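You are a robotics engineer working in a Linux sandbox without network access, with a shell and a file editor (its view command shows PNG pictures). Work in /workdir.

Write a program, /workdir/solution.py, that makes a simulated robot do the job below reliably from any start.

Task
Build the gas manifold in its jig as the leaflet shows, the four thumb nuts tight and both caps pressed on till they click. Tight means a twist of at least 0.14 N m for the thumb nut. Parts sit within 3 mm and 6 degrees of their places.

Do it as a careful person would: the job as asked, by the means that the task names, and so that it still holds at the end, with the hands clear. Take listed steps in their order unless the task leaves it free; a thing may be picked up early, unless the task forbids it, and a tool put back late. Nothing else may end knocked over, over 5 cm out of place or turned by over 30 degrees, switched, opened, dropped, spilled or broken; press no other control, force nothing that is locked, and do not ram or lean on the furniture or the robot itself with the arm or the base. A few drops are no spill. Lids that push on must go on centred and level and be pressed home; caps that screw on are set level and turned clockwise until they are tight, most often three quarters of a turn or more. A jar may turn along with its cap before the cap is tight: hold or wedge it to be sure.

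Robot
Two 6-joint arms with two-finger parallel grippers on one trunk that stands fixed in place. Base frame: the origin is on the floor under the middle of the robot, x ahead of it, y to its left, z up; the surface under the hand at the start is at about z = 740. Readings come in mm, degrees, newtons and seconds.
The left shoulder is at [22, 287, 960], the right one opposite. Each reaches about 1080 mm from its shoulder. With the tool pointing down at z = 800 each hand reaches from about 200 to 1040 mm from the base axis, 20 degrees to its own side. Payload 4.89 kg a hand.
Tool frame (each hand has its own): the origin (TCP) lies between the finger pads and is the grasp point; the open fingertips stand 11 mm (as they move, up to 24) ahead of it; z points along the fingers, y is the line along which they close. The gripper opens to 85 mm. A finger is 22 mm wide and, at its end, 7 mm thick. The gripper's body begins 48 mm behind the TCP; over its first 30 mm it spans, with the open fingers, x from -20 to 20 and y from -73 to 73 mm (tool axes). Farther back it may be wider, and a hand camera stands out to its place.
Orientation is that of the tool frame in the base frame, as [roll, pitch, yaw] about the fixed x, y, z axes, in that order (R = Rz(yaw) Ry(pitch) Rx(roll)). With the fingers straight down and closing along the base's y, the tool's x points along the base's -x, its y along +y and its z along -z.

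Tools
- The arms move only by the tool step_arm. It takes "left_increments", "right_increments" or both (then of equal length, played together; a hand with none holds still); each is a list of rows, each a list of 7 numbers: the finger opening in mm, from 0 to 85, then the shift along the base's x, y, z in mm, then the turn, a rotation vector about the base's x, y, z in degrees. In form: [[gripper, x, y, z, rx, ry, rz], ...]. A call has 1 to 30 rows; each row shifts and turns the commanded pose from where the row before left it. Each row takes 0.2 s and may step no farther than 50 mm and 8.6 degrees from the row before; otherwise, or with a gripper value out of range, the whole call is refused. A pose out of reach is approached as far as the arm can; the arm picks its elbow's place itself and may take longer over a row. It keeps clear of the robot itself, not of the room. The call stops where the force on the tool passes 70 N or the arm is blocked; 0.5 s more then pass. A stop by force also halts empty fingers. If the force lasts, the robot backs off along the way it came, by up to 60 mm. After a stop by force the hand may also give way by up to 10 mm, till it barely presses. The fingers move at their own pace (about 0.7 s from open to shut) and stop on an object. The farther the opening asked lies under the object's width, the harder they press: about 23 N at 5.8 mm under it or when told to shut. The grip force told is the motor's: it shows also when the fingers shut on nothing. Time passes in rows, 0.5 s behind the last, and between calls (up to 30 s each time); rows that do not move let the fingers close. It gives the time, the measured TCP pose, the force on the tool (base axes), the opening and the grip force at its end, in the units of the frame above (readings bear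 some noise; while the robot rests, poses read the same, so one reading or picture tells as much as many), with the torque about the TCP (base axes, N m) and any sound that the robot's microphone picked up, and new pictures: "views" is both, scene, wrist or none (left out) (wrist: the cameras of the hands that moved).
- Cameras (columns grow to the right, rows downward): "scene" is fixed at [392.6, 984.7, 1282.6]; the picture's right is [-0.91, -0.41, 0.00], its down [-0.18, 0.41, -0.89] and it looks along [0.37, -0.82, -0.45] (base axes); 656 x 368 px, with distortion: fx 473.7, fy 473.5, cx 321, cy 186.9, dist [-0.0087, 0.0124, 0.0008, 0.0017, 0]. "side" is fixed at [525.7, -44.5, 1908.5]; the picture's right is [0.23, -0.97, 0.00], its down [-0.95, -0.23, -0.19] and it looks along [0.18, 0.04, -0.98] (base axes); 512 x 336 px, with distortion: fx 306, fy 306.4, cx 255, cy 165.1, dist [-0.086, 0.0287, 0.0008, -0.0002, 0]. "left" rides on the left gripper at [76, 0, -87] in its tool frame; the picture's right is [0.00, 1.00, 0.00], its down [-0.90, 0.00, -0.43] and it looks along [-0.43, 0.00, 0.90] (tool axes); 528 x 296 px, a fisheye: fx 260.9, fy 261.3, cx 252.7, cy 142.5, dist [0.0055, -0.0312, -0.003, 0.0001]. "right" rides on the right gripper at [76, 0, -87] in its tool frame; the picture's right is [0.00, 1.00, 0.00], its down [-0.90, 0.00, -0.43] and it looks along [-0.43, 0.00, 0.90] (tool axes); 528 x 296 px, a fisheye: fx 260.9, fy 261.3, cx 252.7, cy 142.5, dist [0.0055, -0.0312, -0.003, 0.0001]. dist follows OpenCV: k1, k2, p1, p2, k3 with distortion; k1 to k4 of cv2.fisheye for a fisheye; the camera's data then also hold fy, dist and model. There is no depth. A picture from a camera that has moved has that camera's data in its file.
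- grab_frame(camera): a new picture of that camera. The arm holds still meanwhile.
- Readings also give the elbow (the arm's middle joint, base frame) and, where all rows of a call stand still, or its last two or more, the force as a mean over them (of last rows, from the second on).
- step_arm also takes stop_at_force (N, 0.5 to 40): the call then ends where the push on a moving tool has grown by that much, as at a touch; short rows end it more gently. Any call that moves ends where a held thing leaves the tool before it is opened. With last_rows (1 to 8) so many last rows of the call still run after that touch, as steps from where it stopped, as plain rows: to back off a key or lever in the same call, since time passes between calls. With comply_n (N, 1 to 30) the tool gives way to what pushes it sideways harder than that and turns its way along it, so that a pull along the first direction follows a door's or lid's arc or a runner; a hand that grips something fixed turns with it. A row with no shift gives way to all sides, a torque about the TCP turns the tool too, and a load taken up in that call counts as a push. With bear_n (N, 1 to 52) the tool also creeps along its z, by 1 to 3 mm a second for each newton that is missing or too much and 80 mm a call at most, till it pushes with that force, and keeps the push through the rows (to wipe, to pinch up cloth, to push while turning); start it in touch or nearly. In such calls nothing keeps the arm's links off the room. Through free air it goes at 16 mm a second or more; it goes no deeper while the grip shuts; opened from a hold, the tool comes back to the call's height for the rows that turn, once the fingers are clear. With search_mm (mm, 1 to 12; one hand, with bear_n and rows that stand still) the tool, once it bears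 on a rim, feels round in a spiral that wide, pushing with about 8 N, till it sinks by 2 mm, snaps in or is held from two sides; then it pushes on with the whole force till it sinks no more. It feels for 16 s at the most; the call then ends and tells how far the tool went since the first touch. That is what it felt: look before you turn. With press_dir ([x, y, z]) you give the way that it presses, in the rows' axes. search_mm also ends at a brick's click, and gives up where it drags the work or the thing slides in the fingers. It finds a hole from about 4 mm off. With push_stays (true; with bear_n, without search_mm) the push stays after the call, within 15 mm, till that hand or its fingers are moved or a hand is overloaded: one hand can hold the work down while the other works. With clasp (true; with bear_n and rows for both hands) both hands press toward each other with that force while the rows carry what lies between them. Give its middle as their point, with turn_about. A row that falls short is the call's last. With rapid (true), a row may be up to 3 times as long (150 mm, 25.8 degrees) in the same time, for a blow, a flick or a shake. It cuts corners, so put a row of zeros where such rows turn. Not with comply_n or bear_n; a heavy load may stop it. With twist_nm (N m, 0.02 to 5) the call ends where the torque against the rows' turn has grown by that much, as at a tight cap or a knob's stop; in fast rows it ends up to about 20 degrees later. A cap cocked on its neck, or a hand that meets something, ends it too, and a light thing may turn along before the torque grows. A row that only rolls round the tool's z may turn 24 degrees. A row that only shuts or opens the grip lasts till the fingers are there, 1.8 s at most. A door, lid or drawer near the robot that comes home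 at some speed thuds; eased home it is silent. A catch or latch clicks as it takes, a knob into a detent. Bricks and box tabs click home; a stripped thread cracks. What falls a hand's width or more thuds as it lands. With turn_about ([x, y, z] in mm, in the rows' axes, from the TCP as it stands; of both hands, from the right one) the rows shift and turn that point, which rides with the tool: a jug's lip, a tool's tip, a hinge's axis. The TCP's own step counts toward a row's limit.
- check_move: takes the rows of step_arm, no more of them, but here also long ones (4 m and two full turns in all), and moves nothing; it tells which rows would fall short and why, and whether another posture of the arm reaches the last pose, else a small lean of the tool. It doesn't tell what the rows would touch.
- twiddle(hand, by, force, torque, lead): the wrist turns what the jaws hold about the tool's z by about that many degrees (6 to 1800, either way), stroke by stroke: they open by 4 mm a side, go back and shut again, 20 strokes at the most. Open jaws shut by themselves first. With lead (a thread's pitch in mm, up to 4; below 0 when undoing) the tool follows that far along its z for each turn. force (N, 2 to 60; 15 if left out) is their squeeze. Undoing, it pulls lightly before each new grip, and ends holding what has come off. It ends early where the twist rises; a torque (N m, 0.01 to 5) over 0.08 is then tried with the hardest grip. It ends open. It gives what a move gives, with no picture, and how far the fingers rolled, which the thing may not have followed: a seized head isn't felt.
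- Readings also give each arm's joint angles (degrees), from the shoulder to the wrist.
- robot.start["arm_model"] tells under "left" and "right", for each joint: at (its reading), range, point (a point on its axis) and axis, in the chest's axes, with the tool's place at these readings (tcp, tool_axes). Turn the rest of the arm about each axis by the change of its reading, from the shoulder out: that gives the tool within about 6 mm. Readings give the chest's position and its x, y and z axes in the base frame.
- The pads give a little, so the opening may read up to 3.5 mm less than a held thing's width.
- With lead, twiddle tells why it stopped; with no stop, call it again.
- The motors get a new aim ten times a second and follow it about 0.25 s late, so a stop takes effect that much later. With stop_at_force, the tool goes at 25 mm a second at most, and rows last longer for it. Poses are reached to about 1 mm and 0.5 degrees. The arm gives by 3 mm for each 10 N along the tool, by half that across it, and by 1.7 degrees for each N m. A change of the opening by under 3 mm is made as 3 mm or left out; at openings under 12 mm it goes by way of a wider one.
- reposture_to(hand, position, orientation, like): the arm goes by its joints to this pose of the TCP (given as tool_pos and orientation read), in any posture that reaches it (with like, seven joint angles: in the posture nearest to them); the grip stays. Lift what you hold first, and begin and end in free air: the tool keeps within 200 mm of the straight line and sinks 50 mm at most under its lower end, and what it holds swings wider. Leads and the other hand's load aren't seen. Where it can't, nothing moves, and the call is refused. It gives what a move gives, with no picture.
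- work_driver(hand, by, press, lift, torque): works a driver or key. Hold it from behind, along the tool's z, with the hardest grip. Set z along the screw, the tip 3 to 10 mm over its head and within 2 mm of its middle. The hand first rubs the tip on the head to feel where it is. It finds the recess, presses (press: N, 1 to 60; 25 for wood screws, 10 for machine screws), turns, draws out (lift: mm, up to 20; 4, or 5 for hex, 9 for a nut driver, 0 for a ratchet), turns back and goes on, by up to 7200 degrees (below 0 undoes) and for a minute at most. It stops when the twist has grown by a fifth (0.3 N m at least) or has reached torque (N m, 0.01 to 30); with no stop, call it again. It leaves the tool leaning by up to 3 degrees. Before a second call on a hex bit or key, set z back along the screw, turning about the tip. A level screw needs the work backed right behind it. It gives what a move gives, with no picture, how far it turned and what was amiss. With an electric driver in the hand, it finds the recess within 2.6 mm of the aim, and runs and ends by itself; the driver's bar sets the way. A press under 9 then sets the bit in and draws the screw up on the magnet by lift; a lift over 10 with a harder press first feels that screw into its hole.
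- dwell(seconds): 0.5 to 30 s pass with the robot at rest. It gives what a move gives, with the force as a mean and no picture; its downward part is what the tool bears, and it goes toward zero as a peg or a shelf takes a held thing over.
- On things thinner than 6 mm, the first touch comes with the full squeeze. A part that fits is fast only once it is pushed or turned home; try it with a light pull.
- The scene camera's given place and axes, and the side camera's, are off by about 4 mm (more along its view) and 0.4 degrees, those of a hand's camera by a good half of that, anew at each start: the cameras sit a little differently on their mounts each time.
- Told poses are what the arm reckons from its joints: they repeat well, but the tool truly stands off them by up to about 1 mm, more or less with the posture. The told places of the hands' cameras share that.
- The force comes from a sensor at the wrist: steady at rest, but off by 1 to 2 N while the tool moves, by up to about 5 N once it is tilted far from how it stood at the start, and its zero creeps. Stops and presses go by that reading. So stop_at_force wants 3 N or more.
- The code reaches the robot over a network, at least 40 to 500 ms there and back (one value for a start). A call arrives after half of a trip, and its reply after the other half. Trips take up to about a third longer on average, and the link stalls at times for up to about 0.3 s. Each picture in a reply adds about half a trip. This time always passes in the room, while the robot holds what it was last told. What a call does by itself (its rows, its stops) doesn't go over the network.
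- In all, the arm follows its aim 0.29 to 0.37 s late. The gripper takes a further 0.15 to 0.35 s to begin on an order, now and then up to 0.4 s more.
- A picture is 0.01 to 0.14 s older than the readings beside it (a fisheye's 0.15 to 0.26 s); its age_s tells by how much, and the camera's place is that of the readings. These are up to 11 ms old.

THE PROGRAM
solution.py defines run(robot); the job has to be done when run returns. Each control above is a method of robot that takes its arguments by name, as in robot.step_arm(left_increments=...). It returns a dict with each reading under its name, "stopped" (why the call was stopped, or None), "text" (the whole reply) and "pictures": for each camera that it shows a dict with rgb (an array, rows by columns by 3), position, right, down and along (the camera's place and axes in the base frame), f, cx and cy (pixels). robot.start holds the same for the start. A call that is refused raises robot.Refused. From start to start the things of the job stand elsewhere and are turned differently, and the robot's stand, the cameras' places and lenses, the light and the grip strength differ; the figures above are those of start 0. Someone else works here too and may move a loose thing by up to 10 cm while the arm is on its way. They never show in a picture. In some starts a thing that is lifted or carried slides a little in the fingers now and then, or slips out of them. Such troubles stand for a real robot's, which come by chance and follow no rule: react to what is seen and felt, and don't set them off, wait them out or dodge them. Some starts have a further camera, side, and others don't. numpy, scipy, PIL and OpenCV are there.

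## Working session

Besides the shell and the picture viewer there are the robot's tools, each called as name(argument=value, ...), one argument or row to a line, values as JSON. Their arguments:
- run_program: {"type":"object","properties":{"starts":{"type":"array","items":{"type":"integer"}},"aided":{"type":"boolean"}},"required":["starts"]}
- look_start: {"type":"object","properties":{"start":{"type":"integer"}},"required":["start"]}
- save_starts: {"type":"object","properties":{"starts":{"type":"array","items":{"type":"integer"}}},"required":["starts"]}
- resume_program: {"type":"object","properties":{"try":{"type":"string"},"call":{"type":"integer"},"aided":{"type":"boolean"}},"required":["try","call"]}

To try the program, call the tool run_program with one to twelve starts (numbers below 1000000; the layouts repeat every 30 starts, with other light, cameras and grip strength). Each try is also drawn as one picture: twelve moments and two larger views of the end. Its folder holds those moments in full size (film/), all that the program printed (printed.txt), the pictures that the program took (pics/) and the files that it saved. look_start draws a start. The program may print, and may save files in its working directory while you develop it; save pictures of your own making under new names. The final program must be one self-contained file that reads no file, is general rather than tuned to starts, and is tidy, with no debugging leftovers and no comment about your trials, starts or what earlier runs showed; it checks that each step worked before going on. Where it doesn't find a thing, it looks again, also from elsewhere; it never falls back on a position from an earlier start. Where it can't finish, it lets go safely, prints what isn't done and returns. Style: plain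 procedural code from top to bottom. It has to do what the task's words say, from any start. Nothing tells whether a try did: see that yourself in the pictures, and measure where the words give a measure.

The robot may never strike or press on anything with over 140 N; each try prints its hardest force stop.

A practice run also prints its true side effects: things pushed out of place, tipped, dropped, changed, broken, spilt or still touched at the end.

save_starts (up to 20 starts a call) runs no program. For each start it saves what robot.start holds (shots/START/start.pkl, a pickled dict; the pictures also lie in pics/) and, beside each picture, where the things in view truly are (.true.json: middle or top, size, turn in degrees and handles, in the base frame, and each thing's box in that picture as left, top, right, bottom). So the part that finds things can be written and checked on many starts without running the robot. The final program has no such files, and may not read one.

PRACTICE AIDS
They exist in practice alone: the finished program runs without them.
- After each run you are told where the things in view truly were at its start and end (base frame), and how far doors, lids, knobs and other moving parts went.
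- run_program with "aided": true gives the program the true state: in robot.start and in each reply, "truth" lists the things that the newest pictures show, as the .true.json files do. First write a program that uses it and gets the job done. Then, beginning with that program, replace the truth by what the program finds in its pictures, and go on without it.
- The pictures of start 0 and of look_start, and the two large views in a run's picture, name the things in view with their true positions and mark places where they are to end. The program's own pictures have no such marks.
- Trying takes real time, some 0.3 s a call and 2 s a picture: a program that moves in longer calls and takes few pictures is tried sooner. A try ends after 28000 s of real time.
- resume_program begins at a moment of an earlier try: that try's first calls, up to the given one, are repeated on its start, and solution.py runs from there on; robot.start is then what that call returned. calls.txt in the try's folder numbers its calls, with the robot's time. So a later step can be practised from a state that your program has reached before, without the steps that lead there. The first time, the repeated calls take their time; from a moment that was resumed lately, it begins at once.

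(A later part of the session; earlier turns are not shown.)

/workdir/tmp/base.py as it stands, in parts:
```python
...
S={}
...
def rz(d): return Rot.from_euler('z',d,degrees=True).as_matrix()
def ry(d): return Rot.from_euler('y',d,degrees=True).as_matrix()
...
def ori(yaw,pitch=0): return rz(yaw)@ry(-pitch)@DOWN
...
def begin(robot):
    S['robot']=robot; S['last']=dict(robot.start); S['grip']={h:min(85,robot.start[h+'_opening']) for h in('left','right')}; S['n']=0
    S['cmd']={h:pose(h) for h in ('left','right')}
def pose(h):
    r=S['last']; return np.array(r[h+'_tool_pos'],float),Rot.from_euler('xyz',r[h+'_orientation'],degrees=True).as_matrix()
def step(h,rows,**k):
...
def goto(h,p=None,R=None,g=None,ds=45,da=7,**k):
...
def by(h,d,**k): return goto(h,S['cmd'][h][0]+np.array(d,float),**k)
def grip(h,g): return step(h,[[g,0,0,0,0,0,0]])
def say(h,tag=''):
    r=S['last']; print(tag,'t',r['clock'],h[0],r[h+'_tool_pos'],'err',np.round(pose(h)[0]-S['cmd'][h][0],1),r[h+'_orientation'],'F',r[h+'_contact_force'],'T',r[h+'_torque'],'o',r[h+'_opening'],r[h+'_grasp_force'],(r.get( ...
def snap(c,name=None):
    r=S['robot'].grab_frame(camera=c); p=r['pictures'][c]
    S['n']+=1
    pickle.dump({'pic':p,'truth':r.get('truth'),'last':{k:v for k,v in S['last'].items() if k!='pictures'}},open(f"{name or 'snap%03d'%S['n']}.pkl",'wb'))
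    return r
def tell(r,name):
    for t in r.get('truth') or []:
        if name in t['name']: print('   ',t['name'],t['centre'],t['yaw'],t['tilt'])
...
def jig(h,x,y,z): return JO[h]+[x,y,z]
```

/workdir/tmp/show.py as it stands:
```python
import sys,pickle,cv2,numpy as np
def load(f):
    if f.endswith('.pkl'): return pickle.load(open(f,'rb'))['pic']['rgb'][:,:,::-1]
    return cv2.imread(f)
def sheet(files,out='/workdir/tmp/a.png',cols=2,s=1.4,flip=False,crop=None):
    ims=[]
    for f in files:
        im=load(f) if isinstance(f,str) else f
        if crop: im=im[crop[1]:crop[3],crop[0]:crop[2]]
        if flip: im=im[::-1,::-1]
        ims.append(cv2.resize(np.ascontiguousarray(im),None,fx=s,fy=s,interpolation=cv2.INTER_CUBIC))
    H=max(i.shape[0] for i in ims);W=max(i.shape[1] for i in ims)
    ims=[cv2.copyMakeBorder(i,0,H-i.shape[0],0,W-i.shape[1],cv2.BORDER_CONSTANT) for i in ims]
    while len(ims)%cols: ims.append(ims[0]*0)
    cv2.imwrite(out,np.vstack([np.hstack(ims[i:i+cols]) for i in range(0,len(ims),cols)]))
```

View /workdir/tmp/a.png

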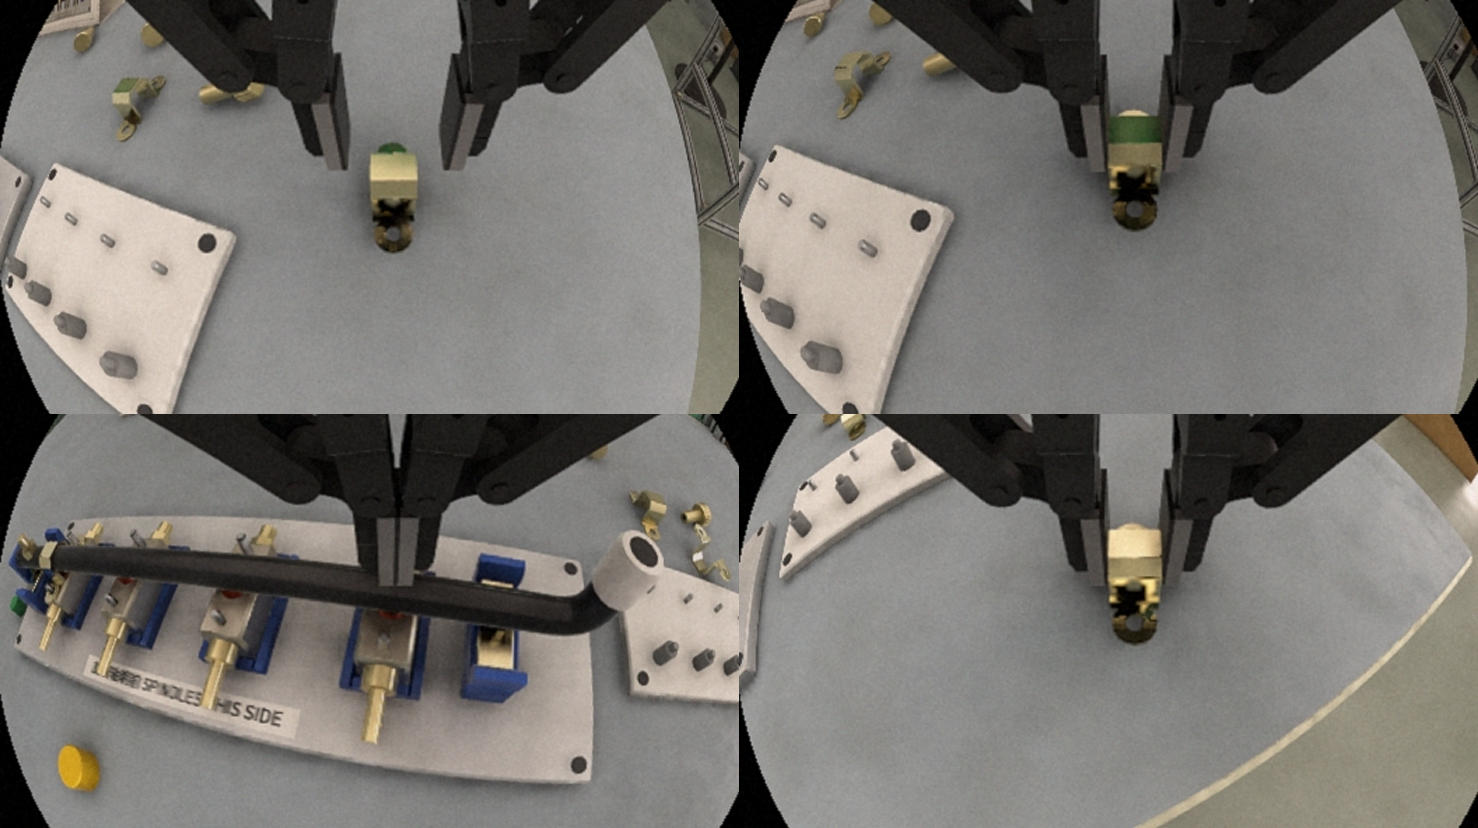

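```bash
cd /workdir; tail -3 runs/010_start0/calls.txt; cat tmp/base.py > solution.py; cat >> solution.py <<'EOF'
def run(robot):
    begin(robot)
    goto('right',[640,-350,950],ori(0))
    h='left'
    ax=rz(77)@ry(77)@UP
    c=np.array([661.0,-45,749.3])+12.5*ax+[-.8,0,0]
    R=ori(77,-35); off=R[:,2]*20
    goto(h,c+[0,0,130]-off,R,40); goto(h,c+[0,0,30]-off); snap(h,'n_hover')
    goto(h,c-off,ds=8); say(h,'down'); grip(h,0); say(h,'shut'); snap(h,'n_shut'); p,Q=pose(h); e=Q.T@(c-p); e[1]=0; a=Q.T@ax; print(e,a)
    r=by(h,[0,0,90],ds=20); say(h,'lift')
    if r['stopped']: return
    R=ori(0,42); print(R@a); T=jig(h,19.5,112.5,52+30)-R@e
    r=goto(h,T+[0,0,45],R); say(h,'high'); goto(h,T+[0,0,5],ds=10); say(h,'over'); r=snap(h,'n_over'); tell(r,'nut')
    goto(h,T-[0,0,14],ds=1.0,stop_at_force=4); say(h,'in'); print('left to go',pose(h)[0][2]-T[2]); r=snap(h,'n_in'); tell(r,'nut')
    r=step(h,[[0,0,0,0,0,0,0]]*3,bear_n=6,search_mm=4,press_dir=[0,0,-1]); say(h,'search'); print('left to go',pose(h)[0][2]-T[2]); r=snap(h,'n_search'); tell(r,'nut')
    grip(h,36); by(h,[0,0,30]); r=snap(h,'n_done'); tell(r,'nut')
EOF
```

```text
171 269.7 s step_arm
172 271.1 s step_arm
173 271.2 s grab_frame
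```

resume_program(
  try="010_start0",
  call=173,
  aided=true,
)

```text
start 0: the program ran to its end; ended at 312 s after 18 calls; force stops 1, the hardest at 75 N; side effects: none; picture: runs/011_start0/film.png
truly, at the start (base frame, mm): manifold pipe middle [915.0, 134.0, 773.0], turned -91.0 degrees; stud valve middle [890.0, 501.0, 760.0], turned 97.0 degrees; pipe saddle middle [930.0, -370.0, 752.0], turned 107.0 degrees; stud valve middle [707.0, 381.0, 760.0], turned 149.0 degrees; pipe saddle middle [690.0, 65.0, 752.0], turned 52.0 degrees; stud valve middle [834.0, 422.0, 760.0], turned -132.0 degrees; spigot seal middle [814.0, -245.0, 764.0], turned -90.0 degrees; pipe saddle middle [948.0, -194.0, 752.0], turned 95.0 degrees; stud valve middle [889.0, 575.0, 760.0], turned 101.0 degrees; spigot seal middle [814.0, -285.0, 764.0], turned -90.0 degrees; pipe saddle middle [683.0, -322.0, 752.0], turned 62.0 degrees; thumb nut middle [1024.0, -151.0, 749.0], turned -48.0 degrees; thumb nut middle [1019.0, -24.0, 749.0], turned -29.0 degrees; thumb nut middle [661.0, -45.0, 749.0], turned 167.0 degrees; thumb nut middle [967.0, -264.0, 749.0], turned 38.0 degrees; inlet dust cap middle [686.0, 171.0, 749.0], turned 4.0 degrees
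truly, at the end (base frame, mm): manifold pipe middle [873.0, 92.0, 776.0], turned -70.0 degrees; stud valve middle [798.0, 63.0, 771.0], turned -90.0 degrees; spigot seal middle [806.0, 225.0, 780.0], turned -90.0 degrees; pipe saddle middle [721.0, 271.0, 753.0], turned 139.0 degrees; stud valve middle [798.0, 225.0, 772.0], turned -90.0 degrees; spigot seal middle [804.0, 149.0, 780.0], turned -91.0 degrees; pipe saddle middle [809.0, 219.0, 794.0], turned 110.0 degrees; stud valve middle [797.0, 149.0, 772.0], turned -90.0 degrees; spigot seal middle [806.0, 56.0, 774.0], turned -113.0 degrees; pipe saddle middle [948.0, -194.0, 752.0], turned 95.0 degrees; stud valve middle [797.0, -6.0, 769.0], turned -91.0 degrees; spigot seal middle [805.0, -14.0, 771.0], turned -104.0 degrees; pipe saddle middle [683.0, -322.0, 752.0], turned 62.0 degrees; thumb nut middle [1024.0, -151.0, 749.0], turned -48.0 degrees; thumb nut middle [1019.0, -24.0, 749.0], turned -29.0 degrees; thumb nut middle [825.0, 225.0, 802.0], turned 142.0 degrees
down t 290.9 l [665.9, -21.8, 768.8] err [0.4 0.2 0.3] [-180.0, -34.9, -102.9] F [0.6, 0.5, 1.0] T [0.07, 0.1, -0.05] o 40.3 0.0  ['stops so far: 1, the hardest at 75 N']
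shut t 292.2 l [666.0, -21.6, 769.2] err [0.5 0.4 0.7] [-180.0, -35.0, -102.9] F [0.6, 0.4, 1.9] T [0.04, 0.08, -0.04] o 22.8 23.5  ['stops so far: 1, the hardest at 75 N']
[-0.03323247  0.         20.83746306] [-0.66912939 -0.0017006  -0.74314397]
lift t 294.2 l [665.8, -21.5, 858.8] err [0.3 0.5 0.3] [180.0, -34.9, -102.9] F [0.7, 0.4, -0.4] T [-0.01, 0.11, -0.06] o 22.8 22.7  ['stops so far: 1, the hardest at 75 N']
[-3.33838635e-07 -1.70059571e-03  9.99998554e-01]
high t 299.0 l [809.7, 224.5, 883.1] err [0.1 0.1 0.6] [179.8, 41.9, 179.9] F [0.9, -0.6, -2.0] T [0.11, 0.04, 0.08] o 22.8 22.8  ['stops so far: 1, the hardest at 75 N']
over t 300.6 l [810.2, 224.1, 843.8] err [ 0.6 -0.3  1.3] [179.8, 42.1, 179.9] F [1.9, -0.4, 1.8] T [0.03, 0.11, 0.01] o 22.8 23.2  ['stops so far: 1, the hardest at 75 N']
    thumb nut [1024.0, -151.0, 749.0] -48.0 77
    thumb nut [1019.0, -24.0, 749.0] -29.0 77
    thumb nut [825.0, 227.0, 815.0] 142.0 12
    thumb nut [967.0, -264.0, 749.0] 38.0 77
in t 303.0 l [810.2, 224.2, 839.5] err [ 0.6 -0.2  0. ] [179.8, 42.0, 179.9] F [0.9, -0.2, -0.1] T [0.09, 0.01, 0.06] o 22.8 22.8 stopped in row 8 (left hand): the force  ['stops so far: 1, the hardest at 75 N']
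left to go 2.036984015715916
    thumb nut [1024.0, -151.0, 749.0] -48.0 77
    thumb nut [1019.0, -24.0, 749.0] -29.0 77
    thumb nut [825.0, 227.0, 810.0] 142.0 12
    thumb nut [967.0, -264.0, 749.0] 38.0 77
search t 309.2 l [810.7, 224.1, 831.4] err [0. 0. 0.] [-179.3, 42.3, -179.4] F [0.7, -0.5, 0.2] T [0.09, 0.13, 0.07] o 22.1 22.3 stopped in row 3 (left hand): it sank an ['the left tool went since the first touch: [0.8, -0.1, -8.2]', 'stops so far: 1, the hardest at 75 N']
left to go -6.063015984284107
    thumb nut [1024.0, -151.0, 749.0] -48.0 77
    thumb nut [1019.0, -24.0, 749.0] -29.0 77
    thumb nut [826.0, 224.0, 802.0] 142.0 1
    thumb nut [967.0, -264.0, 749.0] 38.0 77
    thumb nut [1024.0, -151.0, 749.0] -48.0 77
    thumb nut [1019.0, -24.0, 749.0] -29.0 77
    thumb nut [825.0, 225.0, 802.0] 142.0 0
    thumb nut [967.0, -264.0, 749.0] 38.0 77
```

View /workdir/runs/011_start0/film.png

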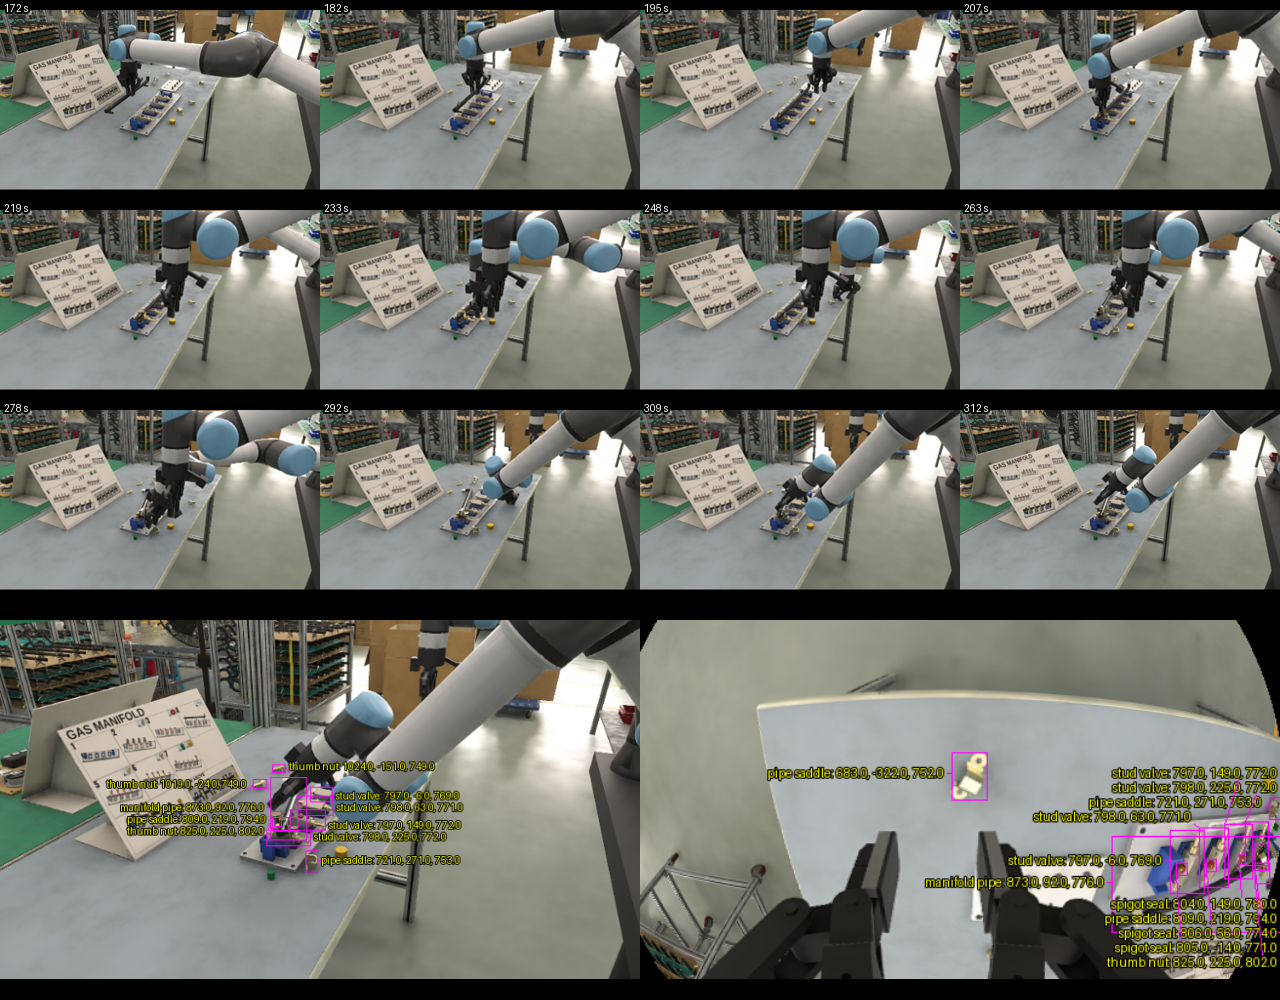

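```bash
cd /workdir; diff <(head -173 runs/010_start0/calls.txt) <(head -173 runs/011_start0/calls.txt) | head -20;  head -3 runs/011_start0/printed.txt | cut -c1-250; cd tmp; python -c "
from show import sheet
r='/workdir/runs/011_start0/'
sheet([r+n+'.pkl' for n in ['n_hover','n_shut','n_over','n_in','n_search','n_done']],'a.png',2,1.4,True)"
```

```text
136,173c136,173
< 136 223.2 s step_arm
< 137 228.3 s step_arm
< 138 228.5 s grab_frame
< 139 230.9 s step_arm
< 140 231.0 s grab_frame
< 141 232.7 s step_arm
< 142 233.8 s step_arm
< 143 234.1 s grab_frame
< 144 236.7 s step_arm
< 145 237.9 s step_arm
< 146 238.1 s grab_frame
< 147 239.5 s step_arm
< 148 240.9 s step_arm
< 149 241.1 s grab_frame
< 150 243.0 s step_arm
< 151 245.8 s step_arm
< 152 247.2 s step_arm
< 153 247.3 s grab_frame
< 154 249.7 s step_arm
down t 290.9 l [665.9, -21.8, 768.8] err [0.4 0.2 0.3] [-180.0, -34.9, -102.9] F [0.6, 0.5, 1.0] T [0.07, 0.1, -0.05] o 40.3 0.0  ['stops so far: 1, the hardest at 75 N']
shut t 292.2 l [666.0, -21.6, 769.2] err [0.5 0.4 0.7] [-180.0, -35.0, -102.9] F [0.6, 0.4, 1.9] T [0.04, 0.08, -0.04] o 22.8 23.5  ['stops so far: 1, the hardest at 75 N']
[-0.03323247  0.         20.83746306] [-0.66912939 -0.0017006  -0.74314397]
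```

View /workdir/tmp/a.png

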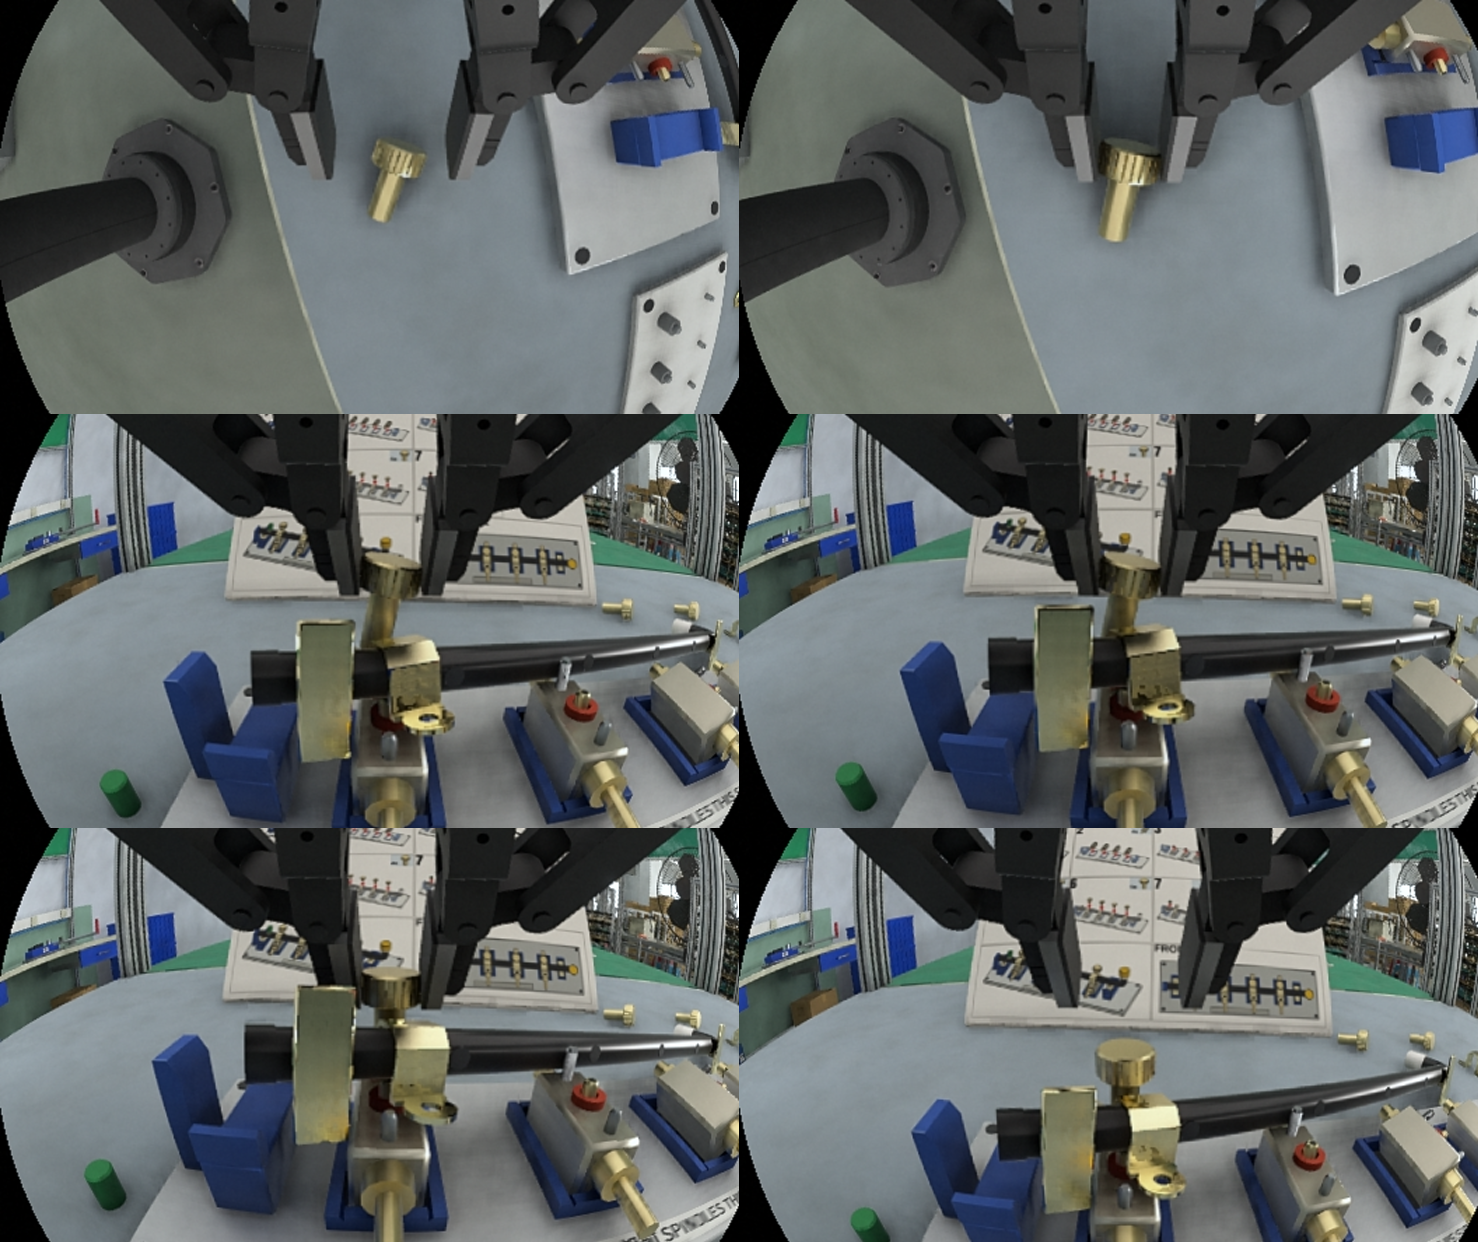

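```bash
cd /workdir; cat tmp/base.py > solution.py; cat >> solution.py <<'EOF'
def run(robot):
    begin(robot)
    h='left'
    by(h,[0,0,40])
    ax=rz(65)@ry(77)@UP
    c=np.array([661.0,-45,749.3])+12.5*ax+[-.8,0,0]
    R=ori(65,-35); off=R[:,2]*20
    goto(h,c+[0,0,150]-off,R,40); goto(h,c+[0,0,30]-off); snap(h,'n_hover')
    goto(h,c-off,ds=8); say(h,'down'); grip(h,0); say(h,'shut'); snap(h,'n_shut'); p,Q=pose(h); e=Q.T@(c-p); e[1]=0; a=Q.T@ax; print(e,a)
    r=by(h,[0,0,100],ds=20); say(h,'lift')
    if r['stopped']: return
    R=ori(0,42); print(R@a); T=jig(h,19.5,112.5,52+30)-R@e
    r=goto(h,T+[0,0,45],R); say(h,'high'); goto(h,T+[0,0,5],ds=10); say(h,'over'); r=snap(h,'n_over'); tell(r,'nut')
    goto(h,T-[0,0,14],ds=1.0,stop_at_force=4); say(h,'in'); print('left to go',pose(h)[0][2]-T[2]); r=snap(h,'n_in'); tell(r,'nut')
    r=step(h,[[0,0,0,0,0,0,0]]*3,bear_n=6,search_mm=4,press_dir=[0,0,-1]); say(h,'search'); print(r['stopped'],'left to go',pose(h)[0][2]-T[2]); r=snap(h,'n_search'); tell(r,'nut')
    grip(h,36); by(h,[0,0,30]); r=snap(h,'n_done'); tell(r,'nut')
    z=[t['centre'][2] for t in r['truth'] if 'nut' in t['name'] and t['tilt']<20][0]
    T=jig(h,19.5,112.5,z-740+17.5-9+24)
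    goto(h,T+[0,0,35],ori(0),34); r=snap(h,'t_hover'); goto(h,T,ds=8); say(h,'tw0'); r=snap(h,'t_down')
    for i in range(4):
        r=robot.twiddle(hand=h,by=720,lead=0.8,torque=0.2); S['last'].update(r); print(r['text']); print({k:v for k,v in r.items() if not k.startswith(('left','right','text','chest'))})
        r=snap(h,f't_{i}'); tell(r,'nut')
        if S['last']['stopped']: break
    S['cmd'][h]=pose(h); S['grip'][h]=34
    by(h,[0,0,60])
    for name,c,H,d,y,top in(('g',(776.5,341.),17,15,145.5,41.5),('y',(685.5,171.),18,27,-197,66.5)):
        c=np.array([*c,740+H-9+24])
        goto(h,c+[0,0,130],ori(0),d+16); goto(h,c+[0,0,25]); snap(h,name+'_hover'); S['cmd'][h]=pose(h); goto(h,c,ds=8); grip(h,0); say(h,'shut')
        r=by(h,[0,0,130],ds=20)
        if r['stopped']: say(h,'lost'); continue
        T=jig(h,0,y,33.3+top+c[2]-740)
        goto(h,T+[0,0,30],ori(90) if name=='y' else ori(0)); S['cmd'][h]=pose(h); goto(h,T+[0,0,4],ds=10); say(h,'over'); r=snap(h,name+'_over'); tell(r,'cap')
        goto(h,T-[0,0,18],ds=1.0,stop_at_force=4); say(h,'in'); print('left to go',pose(h)[0][2]-T[2]); r=snap(h,name+'_in'); tell(r,'cap')
        r=step(h,[[0,0,0,0,0,0,0]]*3,bear_n=20,search_mm=3,press_dir=[0,0,-1]); say(h,'search'); print(r['text'][-400:],'left to go',pose(h)[0][2]-T[2]); r=snap(h,name+'_search'); tell(r,'cap')
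        grip(h,d+14); by(h,[0,0,50]); r=snap(h,name+'_done'); tell(r,'cap'); tell(r,'manif')
EOF
```

```text
(no output)
```

resume_program(
  try="010_start0",
  call=127,
  aided=true,
)

```text
start 0: the program ran to its end; ended at 471 s after 63 calls; force stops 0; side effects: none; picture: runs/012_start0/film.png
truly, at the start (base frame, mm): manifold pipe middle [915.0, 134.0, 773.0], turned -91.0 degrees; stud valve middle [890.0, 501.0, 760.0], turned 97.0 degrees; pipe saddle middle [930.0, -370.0, 752.0], turned 107.0 degrees; stud valve middle [707.0, 381.0, 760.0], turned 149.0 degrees; pipe saddle middle [690.0, 65.0, 752.0], turned 52.0 degrees; stud valve middle [834.0, 422.0, 760.0], turned -132.0 degrees; spigot seal middle [814.0, -245.0, 764.0], turned -90.0 degrees; pipe saddle middle [948.0, -194.0, 752.0], turned 95.0 degrees; stud valve middle [889.0, 575.0, 760.0], turned 101.0 degrees; spigot seal middle [814.0, -285.0, 764.0], turned -90.0 degrees; pipe saddle middle [683.0, -322.0, 752.0], turned 62.0 degrees; thumb nut middle [1024.0, -151.0, 749.0], turned -48.0 degrees; thumb nut middle [1019.0, -24.0, 749.0], turned -29.0 degrees; thumb nut middle [661.0, -45.0, 749.0], turned 167.0 degrees; thumb nut middle [967.0, -264.0, 749.0], turned 38.0 degrees; inlet dust cap middle [686.0, 171.0, 749.0], turned 4.0 degrees
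truly, at the end (base frame, mm): manifold pipe middle [805.0, 99.0, 807.0], turned -90.0 degrees; stud valve middle [797.0, 75.0, 772.0], turned -90.0 degrees; pipe saddle middle [930.0, -370.0, 752.0], turned 107.0 degrees; stud valve middle [797.0, 225.0, 772.0], turned -90.0 degrees; pipe saddle middle [805.0, 224.0, 790.0], turned 90.0 degrees; stud valve middle [797.0, 150.0, 772.0], turned -90.0 degrees; pipe saddle middle [948.0, -194.0, 752.0], turned 95.0 degrees; stud valve middle [797.0, 0.0, 772.0], turned -90.0 degrees; pipe saddle middle [683.0, -322.0, 752.0], turned 62.0 degrees; thumb nut middle [1024.0, -151.0, 749.0], turned -48.0 degrees; thumb nut middle [1019.0, -24.0, 749.0], turned -29.0 degrees; thumb nut middle [824.0, 224.0, 797.0], turned 120.0 degrees; thumb nut middle [967.0, -264.0, 749.0], turned 38.0 degrees; inlet dust cap middle [806.0, -85.0, 836.0], turned 93.0 degrees; test point cap middle [805.0, 257.0, 813.0], turned -113.0 degrees; leaflet middle [1152.0, 194.0, 873.0], turned -93.0 degrees
4.0, -151.0, 749.0] -48.0 77
    thumb nut [1019.0, -24.0, 749.0] -29.0 77
    thumb nut [824.0, 225.0, 797.0] 121.0 0
shut t 421.0 l [776.9, 341.2, 772.1] err [0.4 0.2 0.1] [-179.9, 0.0, -179.7] F [-0.1, -0.5, 0.3] T [0.09, -0.01, 0.0] o 14.9 22.8  []
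over t 425.9 l [804.5, 257.1, 850.7] err [ 0.4 -0.3 -0.1] [-179.9, 0.0, 179.8] F [-0.6, -0.2, 0.1] T [0.07, -0.08, -0.01] o 14.9 22.9  []
in t 430.2 l [804.7, 257.4, 837.9] err [0.6 0.  0. ] [-179.9, 0.0, 179.8] F [0.4, 0.1, 1.5] T [0.01, 0.04, 0.0] o 14.9 22.8 stopped in row 17 (left hand): the force []
left to go -8.899999999999977
search t 435.6 l [806.1, 258.4, 834.3] err [0. 0. 0.] [179.7, -0.2, 179.7] F [-0.1, 0.0, 0.7] T [0.01, 0.02, 0.0] o 14.9 22.5 stopped in row 3 (left hand): it sank an ['the left tool went since the first touch: [1.4, 0.7, -3.3]', 'heard: snap']
ight_elbow: [143.0, -422.9, 1377.0]
left joints allow a turn about the tool's z of: [170.0, -170.0]
the left tool went since the first touch: [1.4, 0.7, -3.3]
chest position: [0.0, 0.1, 959.9]
chest axes: [[1.0, 0.0, 0.0001], [0.0, 1.0, 0.0], [-0.0001, 0.0, 1.0]]
heard: snap
stopped in row 3 (left hand): it sank and bears again, or is held from two sides; the commanded pose is now the measured one left to go -12.5
    manifold pipe [805.0, 100.0, 807.0] -90.0 0
shut t 445.9 l [686.2, 170.8, 773.0] err [ 0.7 -0.2  0. ] [-179.8, -0.1, -179.9] F [0.0, -0.1, 0.7] T [0.05, -0.02, 0.01] o 26.9 22.6  []
over t 452.9 l [804.5, -84.6, 877.0] err [0.4 0.5 0.2] [-179.9, 0.1, -90.1] F [-0.4, -0.2, -0.2] T [0.05, -0.05, 0.0] o 26.9 23.0  []
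in t 457.8 l [804.1, -84.2, 860.9] err [0.  0.9 0. ] [-179.9, 0.0, -90.0] F [0.2, -0.2, 0.6] T [0.08, 0.01, 0.01] o 26.9 22.9 stopped in row 20 (left hand): the force []
left to go -11.899999999999977
search t 467.5 l [805.8, -84.6, 852.4] err [0. 0. 0.] [179.8, 0.3, -89.3] F [-0.6, -0.2, 1.6] T [0.06, -0.08, 0.04] o 26.9 22.4 stopped in row 3 (left hand): it sank an ['the left tool went since the first touch: [1.6, -0.2, -8.7]', 'heard: snap']
ght_elbow: [143.0, -422.9, 1377.0]
left joints allow a turn about the tool's z of: [290.0, -50.0]
the left tool went since the first touch: [1.6, -0.2, -8.7]
chest position: [-0.1, 0.1, 959.9]
chest axes: [[1.0, 0.0, 0.0001], [0.0, 1.0, 0.0], [-0.0001, 0.0, 1.0]]
heard: snap
stopped in row 3 (left hand): it sank and bears again, or is held from two sides; the commanded pose is now the measured one left to go -20.399999999999977
    manifold pipe [805.0, 99.0, 807.0] -90.0 0
```

```bash
cd /workdir; cut -c1-330 runs/012_start0/printed.txt | grep -v '^right_\|^chest\|1024.0\|1019.0\|967.0' | head -120; sed -n '138,160p' runs/012_start0/calls.txt;  cd tmp; python -c "
from show import sheet
r='/workdir/runs/012_start0/'
sheet([r+n+'.pkl' for n in ['n_shut','n_over','n_done','t_hover','t_0','g_over','g_done','y_over','y_in','y_done']],'a.png',2,1.3,True)"
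```

```text
down t 218.6 l [670.8, -23.4, 768.6] err [0.6 0.2 0.1] [179.8, -35.1, -114.8] F [0.4, 0.9, 1.1] T [0.03, 0.03, -0.02] o 40.3 0.1  []
shut t 220.2 l [670.8, -23.4, 768.8] err [0.6 0.2 0.3] [179.8, -35.1, -114.8] F [0.3, 1.0, 2.0] T [0.04, -0.01, 0.01] o 22.1 23.0  []
[ 0.11947651  0.         20.48304041] [-0.6678277  -0.00080305 -0.74431547]
lift t 222.2 l [670.9, -23.3, 869.1] err [0.7 0.3 0.6] [179.8, -35.0, -114.8] F [0.1, 0.7, 0.0] T [0.0, 0.03, -0.01] o 22.1 23.2  []
[-1.75156355e-03 -8.03045287e-04  9.99998144e-01]
high t 226.8 l [811.0, 226.0, 881.7] err [ 1.   1.6 -0.6] [179.7, 41.9, 179.9] F [1.0, 0.2, -1.5] T [0.04, 0.12, 0.02] o 22.1 22.8  []
over t 228.6 l [811.1, 225.6, 842.3] err [ 1.1  1.2 -0. ] [179.7, 41.9, 179.9] F [0.9, -0.3, -1.6] T [0.1, 0.1, 0.08] o 22.1 22.7  []
    thumb nut [826.0, 227.0, 814.0] 144.0 4
in t 231.2 l [811.5, 225.9, 837.6] err [1.5 1.5 0. ] [179.7, 42.0, 179.9] F [1.4, 0.0, -0.2] T [0.05, 0.13, 0.05] o 22.1 22.7 stopped in row 9 (left hand): the force  []
left to go 0.2981891157832024
    thumb nut [826.0, 227.0, 810.0] 144.0 4
search t 235.4 l [810.2, 225.6, 829.9] err [0. 0. 0.] [-179.3, 42.5, -179.4] F [1.2, -0.3, -0.3] T [0.09, 0.12, 0.03] o 21.6 22.2 stopped in row 3 (left hand): it sank an ['the left tool went since the first touch: [-1.0, 0.0, -7.5]']
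stopped in row 3 (left hand): it sank and bears again, or is held from two sides; the commanded pose is now the measured one left to go -7.401810884216843
    thumb nut [825.0, 226.0, 802.0] 144.0 1
    thumb nut [825.0, 225.0, 802.0] 144.0 0
tw0 t 242.3 l [824.0, 224.3, 834.8] err [ 0.4 -0.1  0.3] [179.8, 0.1, -179.8] F [-0.4, 0.3, -0.1] T [-0.03, -0.06, 0.0] o 35.5 0.0  []
clock: 294.5
left_tool_pos: [824.9, 224.6, 832.6]
left_orientation: [-179.8, 0.4, -179.8]
left_contact_force: [-0.3, -0.7, -0.1]
left_mean force: [-0.31, -0.4, -0.26]
left_torque: [0.1, -0.03, 0.01]
left_opening: 32.9
left_grasp_force: 0.1
left_joint angles: [4.5, 49.0, 0.0, 66.0, 115.3, 89.8, 4.7]
left_elbow: [379.0, 387.9, 1238.9]
fingers rolled: 720.0
strokes: 6
{'stopped': None, 'clock': 294.5, 'fingers rolled': 720.0, 'strokes': 6, 'truth': [{'name': 'manifold pipe', 'centre': [805.0, 100.0, 807.0], 'size': [387.0, 44.0, 67.0], 'yaw': -90.0, 'tilt': 0, 'foot_top_z': [774.0, 841.0]}, {'name': 'stud valve', 'centre': [797.0, 75.0, 772.0], 'size': [24.0, 101.0, 40.0], 'yaw': -90.0, 'tilt
    thumb nut [825.0, 225.0, 801.0] 144.0 0
clock: 346.3
left_tool_pos: [825.2, 225.0, 832.8]
left_orientation: [-179.8, 0.8, -179.7]
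left_contact_force: [-0.5, -0.7, -0.8]
left_mean force: [-0.35, -0.78, -0.75]
left_torque: [0.11, -0.07, -0.01]
left_opening: 32.9
left_grasp_force: 0.0
left_joint angles: [4.5, 48.8, 0.0, 66.4, 116.0, 89.9, 4.8]
left_elbow: [378.0, 387.8, 1239.9]
fingers rolled: 720.0
strokes: 6
{'stopped': None, 'clock': 346.3, 'fingers rolled': 720.0, 'strokes': 6, 'truth': [{'name': 'manifold pipe', 'centre': [805.0, 100.0, 807.0], 'size': [387.0, 44.0, 67.0], 'yaw': -90.0, 'tilt': 0, 'foot_top_z': [774.0, 841.0]}, {'name': 'stud valve', 'centre': [797.0, 75.0, 772.0], 'size': [24.0, 101.0, 40.0], 'yaw': -90.0, 'tilt
    thumb nut [825.0, 225.0, 799.0] 145.0 0
clock: 398.7
left_tool_pos: [823.5, 225.7, 833.3]
left_orientation: [179.8, 1.1, 179.6]
left_contact_force: [0.0, -0.5, 0.0]
left_mean force: [-0.26, -0.62, -0.63]
left_torque: [0.1, -0.01, -0.02]
left_opening: 32.9
left_grasp_force: 0.0
left_joint angles: [4.6, 48.5, 0.0, 66.9, 116.5, 90.3, 4.2]
left_elbow: [377.0, 387.9, 1242.0]
fingers rolled: 720.0
strokes: 6
{'stopped': None, 'clock': 398.7, 'fingers rolled': 720.0, 'strokes': 6, 'truth': [{'name': 'manifold pipe', 'centre': [805.0, 100.0, 807.0], 'size': [387.0, 44.0, 67.0], 'yaw': -90.0, 'tilt': 0, 'foot_top_z': [774.0, 841.0]}, {'name': 'stud valve', 'centre': [797.0, 75.0, 772.0], 'size': [24.0, 101.0, 40.0], 'yaw': -90.0, 'tilt
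    thumb nut [824.0, 225.0, 797.0] 148.0 0
clock: 413.4
left_tool_pos: [823.9, 225.7, 833.5]
left_orientation: [179.9, 1.1, -160.0]
left_contact_force: [0.1, 0.0, -0.4]
left_mean force: [-0.06, -0.01, -0.56]
left_torque: [0.01, 0.0, -0.01]
left_opening: 32.9
left_grasp_force: 0.1
left_joint angles: [4.7, 48.6, 0.0, 66.7, 116.2, 90.6, 24.6]
left_elbow: [377.1, 387.0, 1241.1]
fingers rolled: 31.0
strokes: 2
stopped: the twist at the wrist rose to the torque asked for
{'stopped': 'the twist at the wrist rose to the torque asked for', 'clock': 413.4, 'fingers rolled': 31.0, 'strokes': 2, 'truth': [{'name': 'manifold pipe', 'centre': [805.0, 100.0, 807.0], 'size': [387.0, 44.0, 67.0], 'yaw': -90.0, 'tilt': 0, 'foot_top_z': [774.0, 841.0]}, {'name': 'stud valve', 'centre': [797.0, 75.0, 772.0], 
    thumb nut [824.0, 225.0, 797.0] 121.0 0
shut t 421.0 l [776.9, 341.2, 772.1] err [0.4 0.2 0.1] [-179.9, 0.0, -179.7] F [-0.1, -0.5, 0.3] T [0.09, -0.01, 0.0] o 14.9 22.8  []
over t 425.9 l [804.5, 257.1, 850.7] err [ 0.4 -0.3 -0.1] [-179.9, 0.0, 179.8] F [-0.6, -0.2, 0.1] T [0.07, -0.08, -0.01] o 14.9 22.9  []
in t 430.2 l [804.7, 257.4, 837.9] err [0.6 0.  0. ] [-179.9, 0.0, 179.8] F [0.4, 0.1, 1.5] T [0.01, 0.04, 0.0] o 14.9 22.8 stopped in row 17 (left hand): the force []
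left to go -8.899999999999977
search t 435.6 l [806.1, 258.4, 834.3] err [0. 0. 0.] [179.7, -0.2, 179.7] F [-0.1, 0.0, 0.7] T [0.01, 0.02, 0.0] o 14.9 22.5 stopped in row 3 (left hand): it sank an ['the left tool went since the first touch: [1.4, 0.7, -3.3]', 'heard: snap']
ight_elbow: [143.0, -422.9, 1377.0]
left joints allow a turn about the tool's z of: [170.0, -170.0]
the left tool went since the first touch: [1.4, 0.7, -3.3]
heard: snap
stopped in row 3 (left hand): it sank and bears again, or is held from two sides; the commanded pose is now the measured one left to go -12.5
    manifold pipe [805.0, 100.0, 807.0] -90.0 0
shut t 445.9 l [686.2, 170.8, 773.0] err [ 0.7 -0.2  0. ] [-179.8, -0.1, -179.9] F [0.0, -0.1, 0.7] T [0.05, -0.02, 0.01] o 26.9 22.6  []
over t 452.9 l [804.5, -84.6, 877.0] err [0.4 0.5 0.2] [-179.9, 0.1, -90.1] F [-0.4, -0.2, -0.2] T [0.05, -0.05, 0.0] o 26.9 23.0  []
in t 457.8 l [804.1, -84.2, 860.9] err [0.  0.9 0. ] [-179.9, 0.0, -90.0] F [0.2, -0.2, 0.6] T [0.08, 0.01, 0.01] o 26.9 22.9 stopped in row 20 (left hand): the force []
left to go -11.899999999999977
search t 467.5 l [805.8, -84.6, 852.4] err [0. 0. 0.] [179.8, 0.3, -89.3] F [-0.6, -0.2, 1.6] T [0.06, -0.08, 0.04] o 26.9 22.4 stopped in row 3 (left hand): it sank an ['the left tool went since the first touch: [1.6, -0.2, -8.7]', 'heard: snap']
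ght_elbow: [143.0, -422.9, 1377.0]
left joints allow a turn about the tool's z of: [290.0, -50.0]
the left tool went since the first touch: [1.6, -0.2, -8.7]
heard: snap
stopped in row 3 (left hand): it sank and bears again, or is held from two sides; the commanded pose is now the measured one left to go -20.399999999999977
    manifold pipe [805.0, 99.0, 807.0] -90.0 0
138 228.8 s grab_frame
139 231.2 s step_arm
140 231.3 s grab_frame
141 235.4 s step_arm
142 235.5 s grab_frame
143 237.0 s step_arm
144 238.0 s step_arm
145 238.1 s grab_frame
146 240.3 s step_arm
147 240.5 s grab_frame
148 242.3 s step_arm
149 242.4 s grab_frame
150 294.5 s twiddle
151 294.6 s grab_frame
152 346.3 s twiddle
153 346.5 s grab_frame
154 398.7 s twiddle
155 398.9 s grab_frame
156 413.4 s twiddle
157 413.5 s grab_frame
158 414.8 s step_arm
159 416.4 s step_arm
160 417.8 s step_arm
```

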